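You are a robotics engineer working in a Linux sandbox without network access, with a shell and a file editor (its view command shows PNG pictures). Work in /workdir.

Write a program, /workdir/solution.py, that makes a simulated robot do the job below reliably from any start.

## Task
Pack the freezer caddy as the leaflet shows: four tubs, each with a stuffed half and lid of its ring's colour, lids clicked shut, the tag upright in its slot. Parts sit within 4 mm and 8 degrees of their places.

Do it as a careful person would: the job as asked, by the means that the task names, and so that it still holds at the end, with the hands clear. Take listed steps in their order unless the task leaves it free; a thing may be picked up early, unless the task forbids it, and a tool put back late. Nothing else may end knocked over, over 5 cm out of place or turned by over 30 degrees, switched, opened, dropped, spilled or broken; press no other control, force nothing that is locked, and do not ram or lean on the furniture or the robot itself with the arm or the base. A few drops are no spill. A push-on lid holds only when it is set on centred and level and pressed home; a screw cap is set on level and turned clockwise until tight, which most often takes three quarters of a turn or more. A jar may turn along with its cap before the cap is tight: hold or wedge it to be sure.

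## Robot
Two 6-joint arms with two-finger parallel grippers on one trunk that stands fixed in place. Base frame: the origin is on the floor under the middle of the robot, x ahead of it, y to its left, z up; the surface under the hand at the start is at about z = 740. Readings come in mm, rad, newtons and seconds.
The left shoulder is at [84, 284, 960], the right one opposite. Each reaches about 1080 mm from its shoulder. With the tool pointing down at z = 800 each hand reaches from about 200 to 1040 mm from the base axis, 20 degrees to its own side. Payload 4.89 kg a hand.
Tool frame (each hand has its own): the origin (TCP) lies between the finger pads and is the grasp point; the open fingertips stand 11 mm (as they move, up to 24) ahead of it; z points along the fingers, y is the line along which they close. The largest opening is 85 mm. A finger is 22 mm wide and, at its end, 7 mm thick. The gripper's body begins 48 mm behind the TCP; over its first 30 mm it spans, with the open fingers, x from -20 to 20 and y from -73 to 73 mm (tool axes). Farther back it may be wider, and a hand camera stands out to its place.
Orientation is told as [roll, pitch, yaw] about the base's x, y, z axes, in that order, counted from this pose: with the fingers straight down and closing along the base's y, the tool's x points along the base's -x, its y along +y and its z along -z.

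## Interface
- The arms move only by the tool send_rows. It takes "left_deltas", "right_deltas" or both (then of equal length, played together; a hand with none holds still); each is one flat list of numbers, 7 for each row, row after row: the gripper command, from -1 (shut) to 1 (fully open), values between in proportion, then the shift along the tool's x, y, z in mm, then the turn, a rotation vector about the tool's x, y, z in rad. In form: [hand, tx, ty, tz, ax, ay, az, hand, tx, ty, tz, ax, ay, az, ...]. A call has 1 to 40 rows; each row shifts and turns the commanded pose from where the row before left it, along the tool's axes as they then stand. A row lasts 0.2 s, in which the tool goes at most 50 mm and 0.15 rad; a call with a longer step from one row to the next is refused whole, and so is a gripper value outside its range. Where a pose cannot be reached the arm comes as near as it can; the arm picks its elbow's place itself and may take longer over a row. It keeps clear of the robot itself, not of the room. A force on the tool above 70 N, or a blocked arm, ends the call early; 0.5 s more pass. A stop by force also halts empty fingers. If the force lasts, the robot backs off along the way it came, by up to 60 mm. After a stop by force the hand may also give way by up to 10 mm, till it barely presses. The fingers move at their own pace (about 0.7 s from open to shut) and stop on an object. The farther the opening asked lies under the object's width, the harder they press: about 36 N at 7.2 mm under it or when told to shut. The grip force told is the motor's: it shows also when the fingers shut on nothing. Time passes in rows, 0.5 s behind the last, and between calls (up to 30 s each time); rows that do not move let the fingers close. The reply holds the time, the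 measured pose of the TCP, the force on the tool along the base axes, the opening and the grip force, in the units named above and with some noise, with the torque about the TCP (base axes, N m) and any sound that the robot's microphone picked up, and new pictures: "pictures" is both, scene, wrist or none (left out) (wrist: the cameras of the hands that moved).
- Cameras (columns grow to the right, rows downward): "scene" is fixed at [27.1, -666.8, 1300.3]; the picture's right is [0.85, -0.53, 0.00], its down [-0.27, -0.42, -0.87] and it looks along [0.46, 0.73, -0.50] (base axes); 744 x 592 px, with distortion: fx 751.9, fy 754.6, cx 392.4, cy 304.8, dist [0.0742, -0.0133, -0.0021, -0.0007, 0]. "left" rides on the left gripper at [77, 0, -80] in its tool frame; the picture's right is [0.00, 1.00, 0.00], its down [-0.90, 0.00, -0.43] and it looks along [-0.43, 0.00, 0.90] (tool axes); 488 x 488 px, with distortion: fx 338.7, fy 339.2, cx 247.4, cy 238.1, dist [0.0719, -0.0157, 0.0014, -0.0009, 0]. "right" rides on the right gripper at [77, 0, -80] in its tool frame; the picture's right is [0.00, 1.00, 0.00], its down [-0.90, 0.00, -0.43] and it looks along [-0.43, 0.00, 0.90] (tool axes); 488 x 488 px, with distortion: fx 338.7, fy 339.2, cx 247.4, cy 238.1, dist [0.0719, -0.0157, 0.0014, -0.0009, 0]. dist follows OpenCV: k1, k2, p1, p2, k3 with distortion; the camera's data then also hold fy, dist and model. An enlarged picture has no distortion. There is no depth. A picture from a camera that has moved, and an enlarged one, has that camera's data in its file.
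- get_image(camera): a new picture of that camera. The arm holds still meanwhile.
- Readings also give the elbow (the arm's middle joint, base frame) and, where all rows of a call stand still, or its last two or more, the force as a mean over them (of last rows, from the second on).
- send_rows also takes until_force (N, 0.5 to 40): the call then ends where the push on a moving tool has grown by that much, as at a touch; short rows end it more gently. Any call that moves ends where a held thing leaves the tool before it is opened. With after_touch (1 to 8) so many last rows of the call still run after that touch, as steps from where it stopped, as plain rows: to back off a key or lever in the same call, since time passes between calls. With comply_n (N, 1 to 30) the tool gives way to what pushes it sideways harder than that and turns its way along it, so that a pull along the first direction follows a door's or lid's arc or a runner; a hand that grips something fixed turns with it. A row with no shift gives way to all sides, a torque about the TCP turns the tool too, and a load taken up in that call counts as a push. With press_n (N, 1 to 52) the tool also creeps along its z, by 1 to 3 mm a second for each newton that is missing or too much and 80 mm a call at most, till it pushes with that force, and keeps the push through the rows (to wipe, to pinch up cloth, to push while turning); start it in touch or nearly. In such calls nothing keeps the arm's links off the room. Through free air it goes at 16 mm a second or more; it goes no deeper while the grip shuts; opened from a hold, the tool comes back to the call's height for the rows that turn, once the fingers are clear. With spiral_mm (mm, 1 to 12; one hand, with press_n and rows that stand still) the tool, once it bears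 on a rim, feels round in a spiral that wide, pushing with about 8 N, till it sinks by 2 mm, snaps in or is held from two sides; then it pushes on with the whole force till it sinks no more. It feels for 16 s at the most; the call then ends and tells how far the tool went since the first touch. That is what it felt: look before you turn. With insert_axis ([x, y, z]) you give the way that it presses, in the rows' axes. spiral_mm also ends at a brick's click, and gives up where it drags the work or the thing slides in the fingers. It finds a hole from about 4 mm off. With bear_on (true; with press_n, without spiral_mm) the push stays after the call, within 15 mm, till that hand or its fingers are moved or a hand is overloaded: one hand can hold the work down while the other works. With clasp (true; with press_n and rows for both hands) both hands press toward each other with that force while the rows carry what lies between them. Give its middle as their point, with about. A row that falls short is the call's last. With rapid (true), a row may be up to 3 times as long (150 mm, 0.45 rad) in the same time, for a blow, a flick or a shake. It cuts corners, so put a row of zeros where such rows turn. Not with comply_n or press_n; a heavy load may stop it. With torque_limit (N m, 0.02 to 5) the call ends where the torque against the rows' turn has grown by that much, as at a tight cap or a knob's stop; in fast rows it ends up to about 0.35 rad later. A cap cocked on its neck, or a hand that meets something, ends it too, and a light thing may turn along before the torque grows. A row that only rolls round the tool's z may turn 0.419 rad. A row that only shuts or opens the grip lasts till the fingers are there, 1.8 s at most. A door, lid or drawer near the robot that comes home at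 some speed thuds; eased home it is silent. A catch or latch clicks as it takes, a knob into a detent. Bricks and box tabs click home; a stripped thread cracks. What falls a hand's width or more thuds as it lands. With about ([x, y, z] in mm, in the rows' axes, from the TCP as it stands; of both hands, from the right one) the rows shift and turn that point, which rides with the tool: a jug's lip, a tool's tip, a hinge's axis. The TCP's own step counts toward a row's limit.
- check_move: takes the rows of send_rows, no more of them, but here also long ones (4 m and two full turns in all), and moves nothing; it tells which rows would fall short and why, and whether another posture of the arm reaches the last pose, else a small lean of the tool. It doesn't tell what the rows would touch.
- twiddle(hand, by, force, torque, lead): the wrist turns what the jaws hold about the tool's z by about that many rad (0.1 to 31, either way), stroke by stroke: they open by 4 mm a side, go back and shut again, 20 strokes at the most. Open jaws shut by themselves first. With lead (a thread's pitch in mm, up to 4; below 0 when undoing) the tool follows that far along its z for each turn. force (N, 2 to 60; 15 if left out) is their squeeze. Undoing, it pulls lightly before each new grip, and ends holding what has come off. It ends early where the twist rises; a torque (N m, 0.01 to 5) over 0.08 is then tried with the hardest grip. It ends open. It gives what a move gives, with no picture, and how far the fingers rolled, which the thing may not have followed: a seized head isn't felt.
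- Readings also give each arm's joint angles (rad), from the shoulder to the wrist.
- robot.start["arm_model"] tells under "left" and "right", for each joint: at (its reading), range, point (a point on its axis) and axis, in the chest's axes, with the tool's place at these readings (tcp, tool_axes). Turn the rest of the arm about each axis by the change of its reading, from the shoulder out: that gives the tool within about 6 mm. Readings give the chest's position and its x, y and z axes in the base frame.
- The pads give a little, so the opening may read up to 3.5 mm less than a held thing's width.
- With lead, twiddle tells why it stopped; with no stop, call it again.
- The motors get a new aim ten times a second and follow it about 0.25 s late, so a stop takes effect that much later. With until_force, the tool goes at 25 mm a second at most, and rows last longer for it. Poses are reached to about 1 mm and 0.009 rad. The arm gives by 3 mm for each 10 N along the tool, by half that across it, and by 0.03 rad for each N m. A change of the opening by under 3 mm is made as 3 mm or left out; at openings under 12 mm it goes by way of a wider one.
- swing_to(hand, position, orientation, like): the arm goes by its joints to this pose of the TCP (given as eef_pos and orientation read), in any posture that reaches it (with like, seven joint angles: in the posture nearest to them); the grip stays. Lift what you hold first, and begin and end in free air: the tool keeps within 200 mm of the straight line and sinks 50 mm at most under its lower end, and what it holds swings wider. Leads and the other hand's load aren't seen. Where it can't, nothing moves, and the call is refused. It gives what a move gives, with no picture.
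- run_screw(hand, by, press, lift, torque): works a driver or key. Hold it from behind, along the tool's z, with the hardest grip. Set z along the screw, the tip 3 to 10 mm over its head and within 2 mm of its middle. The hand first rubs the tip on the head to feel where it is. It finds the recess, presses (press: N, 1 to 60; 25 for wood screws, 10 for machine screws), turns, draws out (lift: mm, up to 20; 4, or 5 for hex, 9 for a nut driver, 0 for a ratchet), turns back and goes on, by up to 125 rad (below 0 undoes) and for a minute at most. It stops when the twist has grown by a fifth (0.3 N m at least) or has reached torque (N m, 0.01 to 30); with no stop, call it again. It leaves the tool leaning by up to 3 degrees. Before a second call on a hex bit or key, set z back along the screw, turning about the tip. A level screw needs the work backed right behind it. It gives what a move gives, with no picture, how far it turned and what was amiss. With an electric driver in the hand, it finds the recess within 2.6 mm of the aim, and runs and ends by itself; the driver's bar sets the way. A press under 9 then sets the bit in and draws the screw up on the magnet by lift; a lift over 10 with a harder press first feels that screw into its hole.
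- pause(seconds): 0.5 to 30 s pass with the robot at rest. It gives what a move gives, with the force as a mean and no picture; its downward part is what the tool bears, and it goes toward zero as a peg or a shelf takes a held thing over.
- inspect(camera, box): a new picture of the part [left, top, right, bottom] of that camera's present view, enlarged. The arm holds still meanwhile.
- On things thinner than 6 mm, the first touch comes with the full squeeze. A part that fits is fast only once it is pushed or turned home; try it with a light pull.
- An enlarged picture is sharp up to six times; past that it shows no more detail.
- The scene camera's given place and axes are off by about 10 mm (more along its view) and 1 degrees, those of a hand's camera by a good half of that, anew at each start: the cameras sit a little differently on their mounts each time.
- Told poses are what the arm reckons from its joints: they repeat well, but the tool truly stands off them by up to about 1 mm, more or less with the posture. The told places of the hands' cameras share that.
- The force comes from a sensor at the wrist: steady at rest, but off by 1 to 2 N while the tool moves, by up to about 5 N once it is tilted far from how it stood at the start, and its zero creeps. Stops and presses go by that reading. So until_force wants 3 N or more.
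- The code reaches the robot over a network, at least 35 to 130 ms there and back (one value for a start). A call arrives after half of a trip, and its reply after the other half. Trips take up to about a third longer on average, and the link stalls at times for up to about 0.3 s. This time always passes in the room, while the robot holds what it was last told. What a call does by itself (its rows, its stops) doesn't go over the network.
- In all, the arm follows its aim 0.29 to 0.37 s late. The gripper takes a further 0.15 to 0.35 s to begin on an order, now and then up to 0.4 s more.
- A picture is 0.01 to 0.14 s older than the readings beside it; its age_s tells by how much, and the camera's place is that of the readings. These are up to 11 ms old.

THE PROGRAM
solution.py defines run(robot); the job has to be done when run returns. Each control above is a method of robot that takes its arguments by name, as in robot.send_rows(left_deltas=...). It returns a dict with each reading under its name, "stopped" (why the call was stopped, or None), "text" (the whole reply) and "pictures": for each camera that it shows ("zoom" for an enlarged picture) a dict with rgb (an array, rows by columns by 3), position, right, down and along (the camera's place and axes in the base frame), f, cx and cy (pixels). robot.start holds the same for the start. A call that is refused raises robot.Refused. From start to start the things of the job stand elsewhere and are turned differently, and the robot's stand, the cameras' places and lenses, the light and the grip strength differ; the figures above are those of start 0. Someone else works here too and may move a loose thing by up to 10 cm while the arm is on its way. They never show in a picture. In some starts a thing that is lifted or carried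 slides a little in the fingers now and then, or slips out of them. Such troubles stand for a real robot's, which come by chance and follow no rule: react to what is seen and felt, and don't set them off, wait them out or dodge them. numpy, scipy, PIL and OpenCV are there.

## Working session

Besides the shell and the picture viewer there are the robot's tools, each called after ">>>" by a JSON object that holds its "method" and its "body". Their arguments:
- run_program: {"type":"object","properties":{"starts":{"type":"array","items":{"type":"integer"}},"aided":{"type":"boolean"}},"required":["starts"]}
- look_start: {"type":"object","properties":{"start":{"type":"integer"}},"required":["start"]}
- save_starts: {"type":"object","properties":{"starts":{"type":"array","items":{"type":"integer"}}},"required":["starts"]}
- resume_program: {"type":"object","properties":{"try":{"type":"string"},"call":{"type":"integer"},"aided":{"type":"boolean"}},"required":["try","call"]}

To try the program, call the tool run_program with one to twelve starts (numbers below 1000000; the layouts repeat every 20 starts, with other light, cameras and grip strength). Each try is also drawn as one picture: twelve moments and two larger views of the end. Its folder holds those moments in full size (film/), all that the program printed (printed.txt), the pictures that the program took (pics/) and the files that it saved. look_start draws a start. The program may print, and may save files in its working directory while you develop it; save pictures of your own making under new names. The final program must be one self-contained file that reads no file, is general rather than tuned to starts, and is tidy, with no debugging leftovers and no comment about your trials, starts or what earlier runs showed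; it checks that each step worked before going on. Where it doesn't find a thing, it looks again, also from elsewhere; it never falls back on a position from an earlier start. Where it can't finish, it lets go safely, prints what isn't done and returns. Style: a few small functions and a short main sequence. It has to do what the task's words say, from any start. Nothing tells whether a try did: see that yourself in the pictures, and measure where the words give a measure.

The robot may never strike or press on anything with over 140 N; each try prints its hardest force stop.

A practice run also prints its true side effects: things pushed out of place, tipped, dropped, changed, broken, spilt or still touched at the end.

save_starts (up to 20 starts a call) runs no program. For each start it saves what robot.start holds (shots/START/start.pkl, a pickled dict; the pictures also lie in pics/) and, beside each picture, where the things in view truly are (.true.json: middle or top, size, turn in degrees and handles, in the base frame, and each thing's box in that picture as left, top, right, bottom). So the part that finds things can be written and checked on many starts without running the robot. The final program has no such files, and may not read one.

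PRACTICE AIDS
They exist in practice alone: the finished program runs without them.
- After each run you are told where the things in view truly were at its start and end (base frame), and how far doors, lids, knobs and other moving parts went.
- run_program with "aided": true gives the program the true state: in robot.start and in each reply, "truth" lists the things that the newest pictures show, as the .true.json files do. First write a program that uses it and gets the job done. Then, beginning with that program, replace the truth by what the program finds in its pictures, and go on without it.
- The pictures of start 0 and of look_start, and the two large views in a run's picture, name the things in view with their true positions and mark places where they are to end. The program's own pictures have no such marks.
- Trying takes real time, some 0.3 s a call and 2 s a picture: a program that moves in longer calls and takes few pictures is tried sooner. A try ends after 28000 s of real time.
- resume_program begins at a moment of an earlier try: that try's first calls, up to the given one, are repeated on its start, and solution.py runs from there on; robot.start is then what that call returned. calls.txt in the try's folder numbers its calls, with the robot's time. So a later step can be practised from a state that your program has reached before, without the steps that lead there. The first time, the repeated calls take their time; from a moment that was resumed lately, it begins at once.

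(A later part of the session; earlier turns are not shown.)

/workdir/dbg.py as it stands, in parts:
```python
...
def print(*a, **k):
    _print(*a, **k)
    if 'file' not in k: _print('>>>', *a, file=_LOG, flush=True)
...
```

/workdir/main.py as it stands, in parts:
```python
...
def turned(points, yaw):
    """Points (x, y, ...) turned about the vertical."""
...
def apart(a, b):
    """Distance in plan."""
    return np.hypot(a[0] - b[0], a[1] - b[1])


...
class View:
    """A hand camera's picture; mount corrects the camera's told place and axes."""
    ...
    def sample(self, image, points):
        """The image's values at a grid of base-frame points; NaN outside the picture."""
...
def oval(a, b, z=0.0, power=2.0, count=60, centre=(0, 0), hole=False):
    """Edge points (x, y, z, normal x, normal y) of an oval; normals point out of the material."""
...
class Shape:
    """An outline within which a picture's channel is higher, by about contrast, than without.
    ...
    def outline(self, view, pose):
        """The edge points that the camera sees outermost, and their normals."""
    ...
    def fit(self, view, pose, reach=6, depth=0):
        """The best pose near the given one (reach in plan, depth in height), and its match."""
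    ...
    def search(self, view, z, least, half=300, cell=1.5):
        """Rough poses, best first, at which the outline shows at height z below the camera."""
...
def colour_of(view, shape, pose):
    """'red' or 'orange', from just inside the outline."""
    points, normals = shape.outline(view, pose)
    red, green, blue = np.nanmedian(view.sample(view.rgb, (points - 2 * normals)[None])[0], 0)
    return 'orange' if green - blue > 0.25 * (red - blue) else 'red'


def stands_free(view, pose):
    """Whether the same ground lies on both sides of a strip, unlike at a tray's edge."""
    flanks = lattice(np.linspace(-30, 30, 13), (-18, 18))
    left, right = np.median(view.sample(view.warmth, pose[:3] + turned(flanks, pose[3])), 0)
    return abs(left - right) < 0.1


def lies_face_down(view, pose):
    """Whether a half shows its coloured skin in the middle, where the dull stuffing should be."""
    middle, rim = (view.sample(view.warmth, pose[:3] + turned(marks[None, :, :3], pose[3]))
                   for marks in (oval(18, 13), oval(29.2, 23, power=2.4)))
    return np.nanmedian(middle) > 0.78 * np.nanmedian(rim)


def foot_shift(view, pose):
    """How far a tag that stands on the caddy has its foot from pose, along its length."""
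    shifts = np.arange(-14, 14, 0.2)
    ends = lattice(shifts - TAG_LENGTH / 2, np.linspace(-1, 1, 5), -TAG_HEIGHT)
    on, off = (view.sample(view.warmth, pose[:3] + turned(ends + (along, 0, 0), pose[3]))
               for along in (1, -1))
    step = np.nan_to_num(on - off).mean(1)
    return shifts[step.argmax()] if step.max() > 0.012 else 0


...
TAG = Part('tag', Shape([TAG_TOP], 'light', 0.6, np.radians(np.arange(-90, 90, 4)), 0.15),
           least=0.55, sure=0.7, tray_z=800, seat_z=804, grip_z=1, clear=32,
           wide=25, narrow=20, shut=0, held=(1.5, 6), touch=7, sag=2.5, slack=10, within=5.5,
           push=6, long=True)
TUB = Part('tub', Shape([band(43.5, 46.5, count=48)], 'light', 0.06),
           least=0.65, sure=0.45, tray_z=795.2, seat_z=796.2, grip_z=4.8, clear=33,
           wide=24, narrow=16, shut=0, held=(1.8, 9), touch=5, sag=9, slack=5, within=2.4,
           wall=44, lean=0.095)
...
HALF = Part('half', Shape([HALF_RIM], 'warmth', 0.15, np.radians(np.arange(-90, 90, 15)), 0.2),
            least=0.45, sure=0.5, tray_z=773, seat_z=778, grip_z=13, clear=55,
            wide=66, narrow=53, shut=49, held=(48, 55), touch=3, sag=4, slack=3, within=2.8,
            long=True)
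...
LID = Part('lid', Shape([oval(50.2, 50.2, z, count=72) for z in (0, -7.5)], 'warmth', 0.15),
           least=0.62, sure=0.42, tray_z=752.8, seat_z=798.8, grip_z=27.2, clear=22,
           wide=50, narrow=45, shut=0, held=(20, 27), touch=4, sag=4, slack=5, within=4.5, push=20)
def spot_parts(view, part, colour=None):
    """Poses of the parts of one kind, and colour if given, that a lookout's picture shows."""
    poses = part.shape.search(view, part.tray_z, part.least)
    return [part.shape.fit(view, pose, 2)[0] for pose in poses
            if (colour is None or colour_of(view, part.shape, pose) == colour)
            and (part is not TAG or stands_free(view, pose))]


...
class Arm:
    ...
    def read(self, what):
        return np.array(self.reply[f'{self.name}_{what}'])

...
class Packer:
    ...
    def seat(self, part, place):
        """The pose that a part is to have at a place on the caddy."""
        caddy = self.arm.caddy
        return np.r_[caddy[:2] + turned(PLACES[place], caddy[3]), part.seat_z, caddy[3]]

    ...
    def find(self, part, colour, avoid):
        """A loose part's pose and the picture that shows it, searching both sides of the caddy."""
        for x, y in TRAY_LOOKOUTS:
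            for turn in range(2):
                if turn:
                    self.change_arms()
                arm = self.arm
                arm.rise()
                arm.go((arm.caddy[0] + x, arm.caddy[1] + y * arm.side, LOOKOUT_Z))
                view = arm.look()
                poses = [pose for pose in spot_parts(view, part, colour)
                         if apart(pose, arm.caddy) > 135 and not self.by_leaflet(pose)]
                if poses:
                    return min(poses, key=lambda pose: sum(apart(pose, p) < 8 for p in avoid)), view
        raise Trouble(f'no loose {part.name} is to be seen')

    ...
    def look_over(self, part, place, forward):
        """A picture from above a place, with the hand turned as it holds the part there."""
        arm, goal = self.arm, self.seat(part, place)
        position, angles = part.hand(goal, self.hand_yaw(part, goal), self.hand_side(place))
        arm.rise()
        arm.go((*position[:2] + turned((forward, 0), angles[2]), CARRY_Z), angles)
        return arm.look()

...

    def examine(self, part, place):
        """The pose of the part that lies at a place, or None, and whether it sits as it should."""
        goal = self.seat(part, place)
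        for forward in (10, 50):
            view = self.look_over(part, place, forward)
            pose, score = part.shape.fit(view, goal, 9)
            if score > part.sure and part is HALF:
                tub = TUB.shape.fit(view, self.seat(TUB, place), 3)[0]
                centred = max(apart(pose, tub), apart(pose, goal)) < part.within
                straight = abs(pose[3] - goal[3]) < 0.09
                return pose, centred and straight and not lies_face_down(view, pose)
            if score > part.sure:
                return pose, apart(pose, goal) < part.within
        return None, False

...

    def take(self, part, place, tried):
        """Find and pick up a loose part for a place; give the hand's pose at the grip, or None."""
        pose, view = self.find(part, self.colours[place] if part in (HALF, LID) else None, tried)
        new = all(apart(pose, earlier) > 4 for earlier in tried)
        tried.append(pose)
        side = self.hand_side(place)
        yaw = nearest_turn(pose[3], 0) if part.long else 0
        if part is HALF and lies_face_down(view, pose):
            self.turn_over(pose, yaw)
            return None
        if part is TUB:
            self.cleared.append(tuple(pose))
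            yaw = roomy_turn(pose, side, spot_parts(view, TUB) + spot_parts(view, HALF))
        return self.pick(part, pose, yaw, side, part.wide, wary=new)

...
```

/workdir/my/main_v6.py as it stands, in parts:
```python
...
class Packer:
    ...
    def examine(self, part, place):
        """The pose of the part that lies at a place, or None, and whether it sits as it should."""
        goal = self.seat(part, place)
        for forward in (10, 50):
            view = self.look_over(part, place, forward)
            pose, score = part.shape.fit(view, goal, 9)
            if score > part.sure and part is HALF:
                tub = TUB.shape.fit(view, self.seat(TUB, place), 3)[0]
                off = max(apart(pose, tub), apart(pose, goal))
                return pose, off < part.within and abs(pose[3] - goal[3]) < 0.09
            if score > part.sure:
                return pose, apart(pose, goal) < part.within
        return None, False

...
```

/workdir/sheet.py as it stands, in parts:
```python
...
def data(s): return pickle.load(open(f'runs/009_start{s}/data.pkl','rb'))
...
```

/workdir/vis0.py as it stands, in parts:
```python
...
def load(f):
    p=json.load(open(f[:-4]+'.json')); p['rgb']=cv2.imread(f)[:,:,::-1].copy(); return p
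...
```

View /workdir/my/flip1.png

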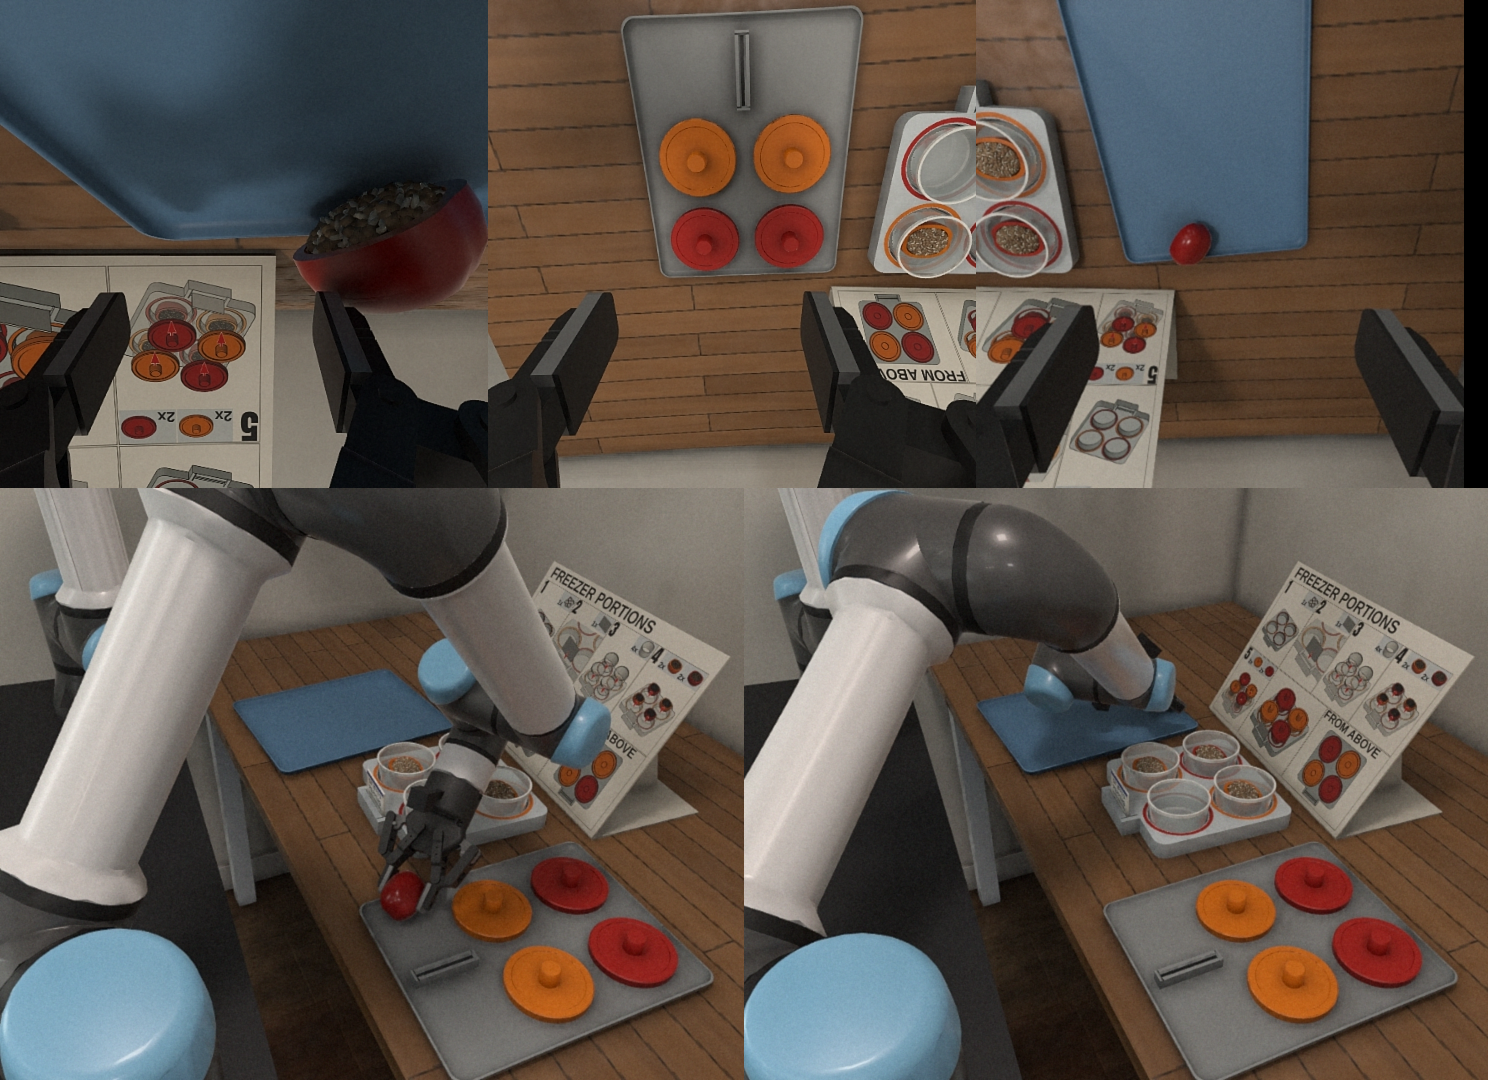

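```bash
cd /workdir; python3 - <<'EOF'
import pickle, glob, numpy as np, cv2
from main import *
UP_ = Shape([oval(34, 26, power=2.6)], 'warmth', 0.15, np.radians(np.arange(-90, 90, 15)))
for f in ('runs/028_start419/data.pkl', 'runs/025_start419/data.pkl'):
    D = pickle.load(open(f, 'rb'))
    for i, d in enumerate(D[:14]):
        if not d['tag'].startswith('find'): continue
        v = View(d['pic'], d['mount'])
        out = []
        for name, sh, z in (('H', HALF.shape, 773), ('U', UP_, 763)):
            for p in sh.search(v, z, 0.35):
                if apart(p, d['caddy']) > 135 and p[0] < 720:
                    q, s = sh.fit(v, p, 2)
                    out.append(f'{name}({q[0]:.0f},{q[1]:.0f},{np.degrees(q[3]):.0f}) {s:.2f} {colour_of(v, sh, p)[0]} {int(lies_face_down(v, q))}')
        print(f[5:8], i, d['hand'][0], *out, sep=' | ')
EOF
```

```text
028 | 0 | r | H(377,-161,45) 0.65 r 1 | U(377,-157,39) 0.79 r 1 | U(573,-220,-44) 0.41 r 1 | U(591,-183,-0) 0.39 r 1 | U(571,-324,-90) 0.42 r 1 | U(455,-330,-87) 0.42 o 1 | U(617,-326,-93) 0.41 r 1 | U(474,-186,0) 0.39 o 1 | U(475,-232,3) 0.41 o 1 | U(502,-329,-90) 0.41 o 1 | U(610,-215,61) 0.40 r 1 | U(638,-103,24) 0.24 o 1
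028 | 5 | r | U(592,-183,-1) 0.39 r 1 | U(572,-220,-47) 0.41 r 1 | U(571,-325,-88) 0.43 r 1 | U(480,-307,-2) 0.40 o 1 | U(607,-344,28) 0.41 r 1 | U(475,-232,4) 0.40 o 1 | U(479,-353,1) 0.41 o 1 | U(475,-187,-0) 0.40 o 1 | U(611,-214,64) 0.42 r 1 | U(610,-309,-41) 0.41 r 1
028 | 6 | l | U(599,320,-20) 0.72 r 1 | U(604,194,35) 0.23 o 1
028 | 7 | l | U(599,324,-40) 0.70 r 1
028 | 8 | r | U(598,-346,-2) 0.38 r 1 | U(609,-219,44) 0.40 r 1 | U(593,-181,2) 0.39 r 1 | U(588,-304,27) 0.40 r 1 | U(505,-327,-87) 0.40 o 1 | U(500,-208,-91) 0.37 o 1 | U(470,-347,-34) 0.36 o 1 | U(470,-309,33) 0.34 o 1 | U(575,-214,-59) 0.38 r 1 | U(658,-102,-94) 0.25 o 1 | U(468,-187,25) 0.35 o 1
028 | 9 | r | U(569,-222,-48) 0.58 r 1 | U(593,-184,-10) 0.60 r 1 | U(610,-341,47) 0.43 r 1 | U(568,-328,-88) 0.41 r 1 | U(500,-332,-92) 0.42 o 1 | U(495,-211,-93) 0.41 o 1 | U(453,-333,-88) 0.42 o 1 | U(448,-213,-89) 0.39 o 1 | U(600,-306,-16) 0.38 r 1
028 | 10 | l | U(603,322,-35) 0.73 r 1 | U(594,196,30) 0.27 o 1
028 | 11 | l | U(603,323,-16) 0.63 r 1 | U(599,186,-96) 0.28 o 1 | U(562,184,29) 0.23 o 1
028 | 12 | r | U(595,-342,0) 0.42 r 1 | U(605,-216,40) 0.40 r 1 | U(566,-198,-91) 0.41 r 1 | U(574,-308,61) 0.41 r 1 | U(475,-301,4) 0.40 o 1 | U(495,-341,46) 0.41 o 1 | U(474,-227,0) 0.41 o 1 | U(489,-187,-43) 0.41 o 1 | U(453,-193,61) 0.39 o 1 | U(602,-181,-32) 0.39 r 1 | U(613,-308,-57) 0.38 r 1 | U(458,-336,-61) 0.38 o 1 | U(530,181,0) 0.29 o 1 | U(578,181,7) 0.32 o 1
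028 | 13 | r | U(571,-325,-90) 0.42 r 1 | U(591,-182,0) 0.41 r 1 | U(611,-341,41) 0.42 r 1 | U(605,-221,41) 0.40 r 1 | U(457,-225,-45) 0.40 o 1 | U(463,-313,41) 0.41 o 1 | U(479,-352,1) 0.41 o 1 | U(476,-186,-3) 0.40 o 1 | U(569,-215,-62) 0.41 r 1 | U(496,-214,76) 0.41 o 1 | U(499,-318,-60) 0.41 o 1 | U(607,-306,-31) 0.39 r 1 | U(638,-104,18) 0.21 o 1
025 | 0 | r | H(376,-160,34) 0.62 r 1 | U(377,-157,40) 0.79 r 1 | U(571,-324,-91) 0.41 r 1 | U(592,-182,-2) 0.40 r 1 | U(572,-219,-47) 0.41 r 1 | U(610,-341,42) 0.42 r 1 | U(478,-306,2) 0.41 o 1 | U(497,-208,-88) 0.41 o 1 | U(463,-346,-44) 0.40 o 1 | U(451,-209,-91) 0.39 o 1 | U(609,-216,56) 0.40 r 1 | U(606,-306,-29) 0.38 r 1 | U(499,-340,62) 0.41 o 1
025 | 5 | r | H(417,-163,-9) 0.31 r 1 | U(591,-182,0) 0.41 r 1 | U(571,-325,-88) 0.43 r 1 | U(573,-220,-46) 0.42 r 1 | U(474,-232,0) 0.42 o 1 | U(610,-308,-40) 0.40 r 1 | U(480,-306,-3) 0.39 o 1 | U(479,-352,-0) 0.41 o 1 | U(490,-192,-42) 0.40 o 1 | U(600,-346,10) 0.40 r 1 | U(610,-215,57) 0.41 r 1 | U(419,-162,-26) 0.40 o 1 | U(639,-102,26) 0.25 o 1
025 | 6 | l | U(602,193,33) 0.23 o 1
025 | 7 | l | U(613,193,-99) 0.22 o 1
025 | 8 | r | U(594,-225,-1) 0.40 r 1 | U(613,-341,39) 0.39 r 1 | U(594,-181,0) 0.39 r 1 | U(504,-327,-88) 0.38 o 1 | U(583,-306,41) 0.40 r 1 | U(493,-191,-46) 0.38 o 1 | U(477,-230,0) 0.35 o 1 | U(470,-347,-32) 0.37 o 1 | U(469,-309,34) 0.34 o 1
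025 | 9 | r | U(416,-165,-30) 0.55 r 1 | U(570,-222,-47) 0.58 r 1 | U(594,-184,-12) 0.61 r 1 | U(616,-326,-86) 0.41 r 1 | U(457,-345,-52) 0.42 o 1 | U(568,-328,-88) 0.41 r 1 | U(500,-331,-89) 0.41 o 1 | U(490,-195,-47) 0.41 o 1 | U(470,-234,-2) 0.39 o 1 | U(470,-309,16) 0.40 o 1
025 | 10 | l | U(594,196,28) 0.28 o 1 | U(652,269,-82) 0.28 o 1
025 | 11 | l | U(594,186,-90) 0.31 o 1 | U(552,183,-17) 0.26 o 1
025 | 12 | r | H(416,-167,-32) 0.37 r 0 | U(606,-215,45) 0.40 r 1 | U(594,-342,-2) 0.42 r 1 | U(475,-301,4) 0.40 o 1 | U(566,-199,-88) 0.41 r 1 | U(489,-221,42) 0.41 o 1 | U(478,-182,-12) 0.41 o 1 | U(576,-303,46) 0.40 r 1 | U(496,-339,50) 0.41 o 1 | U(614,-309,-59) 0.39 r 1 | U(418,-167,-30) 0.39 r 0 | U(601,-180,-29) 0.39 r 1 | U(458,-336,-60) 0.38 o 1 | U(452,-212,-69) 0.33 o 1 | U(533,180,2) 0.31 o 1
```

```bash
cd /workdir; cp main.py my/main_flip.py; cp my/main_v6.py main.py; python3 - <<'EOF'
s = open('main.py').read()
def rep(a, b, n=1):
    global s
    assert s.count(a) == n, (a, s.count(a))
    s = s.replace(a, b)
rep('''def foot_shift(view, pose):''', '''def lies_face_up(view, pose):
    """Whether a half shows its dull stuffing within the rim, not its coloured skin."""
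    middle, rim = (view.sample(view.warmth, pose[:3] + turned(marks[None, :, :3], pose[3]))
                   for marks in (oval(18, 13), oval(29.2, 23, power=2.4)))
    return np.nanmedian(middle) < 0.78 * np.nanmedian(rim)


def foot_shift(view, pose):''')
rep('''    """Poses of the parts of one kind, and colour if given, that a lookout's picture shows."""''',
    '''    """Poses of the upright parts of one kind, and colour if given, in a lookout's picture."""''')
rep('''            and (part is not TAG or stands_free(view, pose))]''', '''            and (part is not TAG or stands_free(view, pose))
            and (part is not HALF or lies_face_up(view, pose))]''')
rep('''                off = max(apart(pose, tub), apart(pose, goal))
                return pose, off < part.within and abs(pose[3] - goal[3]) < 0.09
''', '''                centred = max(apart(pose, tub), apart(pose, goal)) < part.within
                straight = abs(pose[3] - goal[3]) < 0.09
                return pose, centred and straight and lies_face_up(view, pose)
''')
rep("f'no loose {part.name} is to be seen'", "f'no upright loose {part.name} is to be seen'")
open('main.py', 'w').write(s)
EOF
cat > inv2.py <<'EOF'
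import pickle, glob, numpy as np, warnings
from main import *
up, dn = [], []
for f in sorted(glob.glob('runs/01[5-9]*/data.pkl') + glob.glob('runs/02[156]*/data.pkl')):
    try: D = pickle.load(open(f, 'rb'))
    except Exception: continue
    for i, d in enumerate(D):
        if not d['tag'].startswith('find') or not any(n == 'half' for n, _, _ in d['fits']): continue
        v = View(d['pic'], d['mount'])
        for p in HALF.shape.search(v, HALF.tray_z, HALF.least):
            if apart(p, d['caddy']) < 135 or p[0] - d['caddy'][0] > 185: continue
            g = lambda m: v.sample(v.warmth, p[:3] + turned(m[None, :, :3], p[3]))
            x = np.nanmedian(g(oval(18, 13))) / np.nanmedian(g(oval(29.2, 23, power=2.4)))
            bad = ('021_start419' in f and i >= 68) or '025_' in f or '026_' in f
            (dn if bad else up).append((x, f, i, np.round(p)))
up.sort(key=lambda r: -r[0]); dn.sort(key=lambda r: r[0])
print(len(up), len(dn)); [print(r) for r in up[:5]]; [print(r) for r in dn[:3]]
EOF
python3 inv2.py
```

```text
643 9
(np.float32(0.5926925), 'runs/015_start121/data.pkl', 28, array([457., 187., 773.,  -0.]))
(np.float32(0.5909087), 'runs/015_start108/data.pkl', 18, array([451., 374., 773.,   0.]))
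(np.float32(0.58932465), 'runs/015_start121/data.pkl', 33, array([456., 186., 773.,  -0.]))
(np.float32(0.588908), 'runs/015_start108/data.pkl', 28, array([452., 374., 773.,   0.]))
(np.float32(0.583895), 'runs/015_start108/data.pkl', 23, array([451., 374., 773.,   0.]))
(np.float32(0.92357403), 'runs/026_start419/data.pkl', 4, array([ 377., -161.,  773.,    1.]))
(np.float32(0.925718), 'runs/026_start419/data.pkl', 16, array([ 375., -161.,  773.,    0.]))
(np.float32(0.92579234), 'runs/026_start419/data.pkl', 0, array([ 377., -161.,  773.,    1.]))
```

```bash
cd /workdir; cat > col.py <<'EOF'
import pickle, glob, numpy as np
from main import *
R = {'half': [], 'lid': []}
for f in sorted(glob.glob('runs/01[5-9]*/data.pkl') + glob.glob('runs/021*/data.pkl')):
    try: D = pickle.load(open(f, 'rb'))
    except Exception: continue
    for i, d in enumerate(D):
        if 'examine' not in d['tag']: continue
        for n, p, s in d['fits']:
            if n in R and s > {'half': HALF, 'lid': LID}[n].sure:
                v = View(d['pic'], d['mount']); sh = {'half': HALF, 'lid': LID}[n].shape
                points, normals = sh.outline(v, p)
                r, g, b = np.nanmedian(v.sample(v.rgb, (points - 2 * normals)[None])[0], 0)
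                R[n].append((g - b) / (r - b))
for n, x in R.items():
    x = np.array(x); print(n, len(x), np.round([x.min(), x[x < .25].max(), x[x > .25].min(), x.max()], 2), (x < .25).sum())
EOF
python3 col.py
```

```text
half 177 [0.03 0.12 0.38 0.43] 88
lid 352 [0.02 0.09 0.39 0.45] 176
```

```bash
cd /workdir; python3 - <<'EOF'
s = open('main.py').read()
def rep(a, b, n=1):
    global s
    assert s.count(a) == n, (a, s.count(a))
    s = s.replace(a, b)
i, j = s.index('    def examine(self'), s.index('    def take(self')
s = s[:i] + '''    def sits(self, part, place, view, pose):
        """Whether a part that a picture shows at pose is the right one and lies as it should."""
        goal = self.seat(part, place)
        if part in (HALF, LID) and colour_of(view, part.shape, pose) != self.colours[place]:
            return False
        if part is HALF:
            tub = TUB.shape.fit(view, self.seat(TUB, place), 3)[0]
            straight = abs(pose[3] - goal[3]) < 0.09
            if not (straight and apart(pose, tub) < part.within and lies_face_up(view, pose)):
                return False
        return apart(pose, goal) < part.within

    def examine(self, part, place):
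        """The pose of the part that lies at a place, or None, and whether it sits as it should."""
        for forward in (10, 50):
            view = self.look_over(part, place, forward)
            pose, score = part.shape.fit(view, self.seat(part, place), 9)
            if score > part.sure:
                return pose, self.sits(part, place, view, pose)
        return None, False

''' + s[j:]
rep("< 0.78 * np.nanmedian(rim)", "< 0.8 * np.nanmedian(rim)")
open('main.py', 'w').write(s)
EOF
awk 'length > 100' main.py; diff my/main_v6.py main.py; cp main.py my/main_v7.py; cp main.py solution.py; python3 -c "import solution"
```

```text
223a224,230
> def lies_face_up(view, pose):
>     """Whether a half shows its dull stuffing within the rim, not its coloured skin."""
>     middle, rim = (view.sample(view.warmth, pose[:3] + turned(marks[None, :, :3], pose[3]))
>                    for marks in (oval(18, 13), oval(29.2, 23, power=2.4)))
>     return np.nanmedian(middle) < 0.8 * np.nanmedian(rim)
> 
> 
331c338
<     """Poses of the parts of one kind, and colour if given, that a lookout's picture shows."""
---
>     """Poses of the upright parts of one kind, and colour if given, in a lookout's picture."""
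335c342,343
<             and (part is not TAG or stands_free(view, pose))]
---
>             and (part is not TAG or stands_free(view, pose))
>             and (part is not HALF or lies_face_up(view, pose))]
540c548
<         raise Trouble(f'no loose {part.name} is to be seen')
---
>         raise Trouble(f'no upright loose {part.name} is to be seen')
694a703,714
>     def sits(self, part, place, view, pose):
>         """Whether a part that a picture shows at pose is the right one and lies as it should."""
>         goal = self.seat(part, place)
>         if part in (HALF, LID) and colour_of(view, part.shape, pose) != self.colours[place]:
>             return False
>         if part is HALF:
>             tub = TUB.shape.fit(view, self.seat(TUB, place), 3)[0]
>             straight = abs(pose[3] - goal[3]) < 0.09
>             if not (straight and apart(pose, tub) < part.within and lies_face_up(view, pose)):
>                 return False
>         return apart(pose, goal) < part.within
> 
697d716
<         goal = self.seat(part, place)
700,704c719
<             pose, score = part.shape.fit(view, goal, 9)
<             if score > part.sure and part is HALF:
<                 tub = TUB.shape.fit(view, self.seat(TUB, place), 3)[0]
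<                 off = max(apart(pose, tub), apart(pose, goal))
<                 return pose, off < part.within and abs(pose[3] - goal[3]) < 0.09
---
>             pose, score = part.shape.fit(view, self.seat(part, place), 9)
706c721
<                 return pose, apart(pose, goal) < part.within
---
>                 return pose, self.sits(part, place, view, pose)
```

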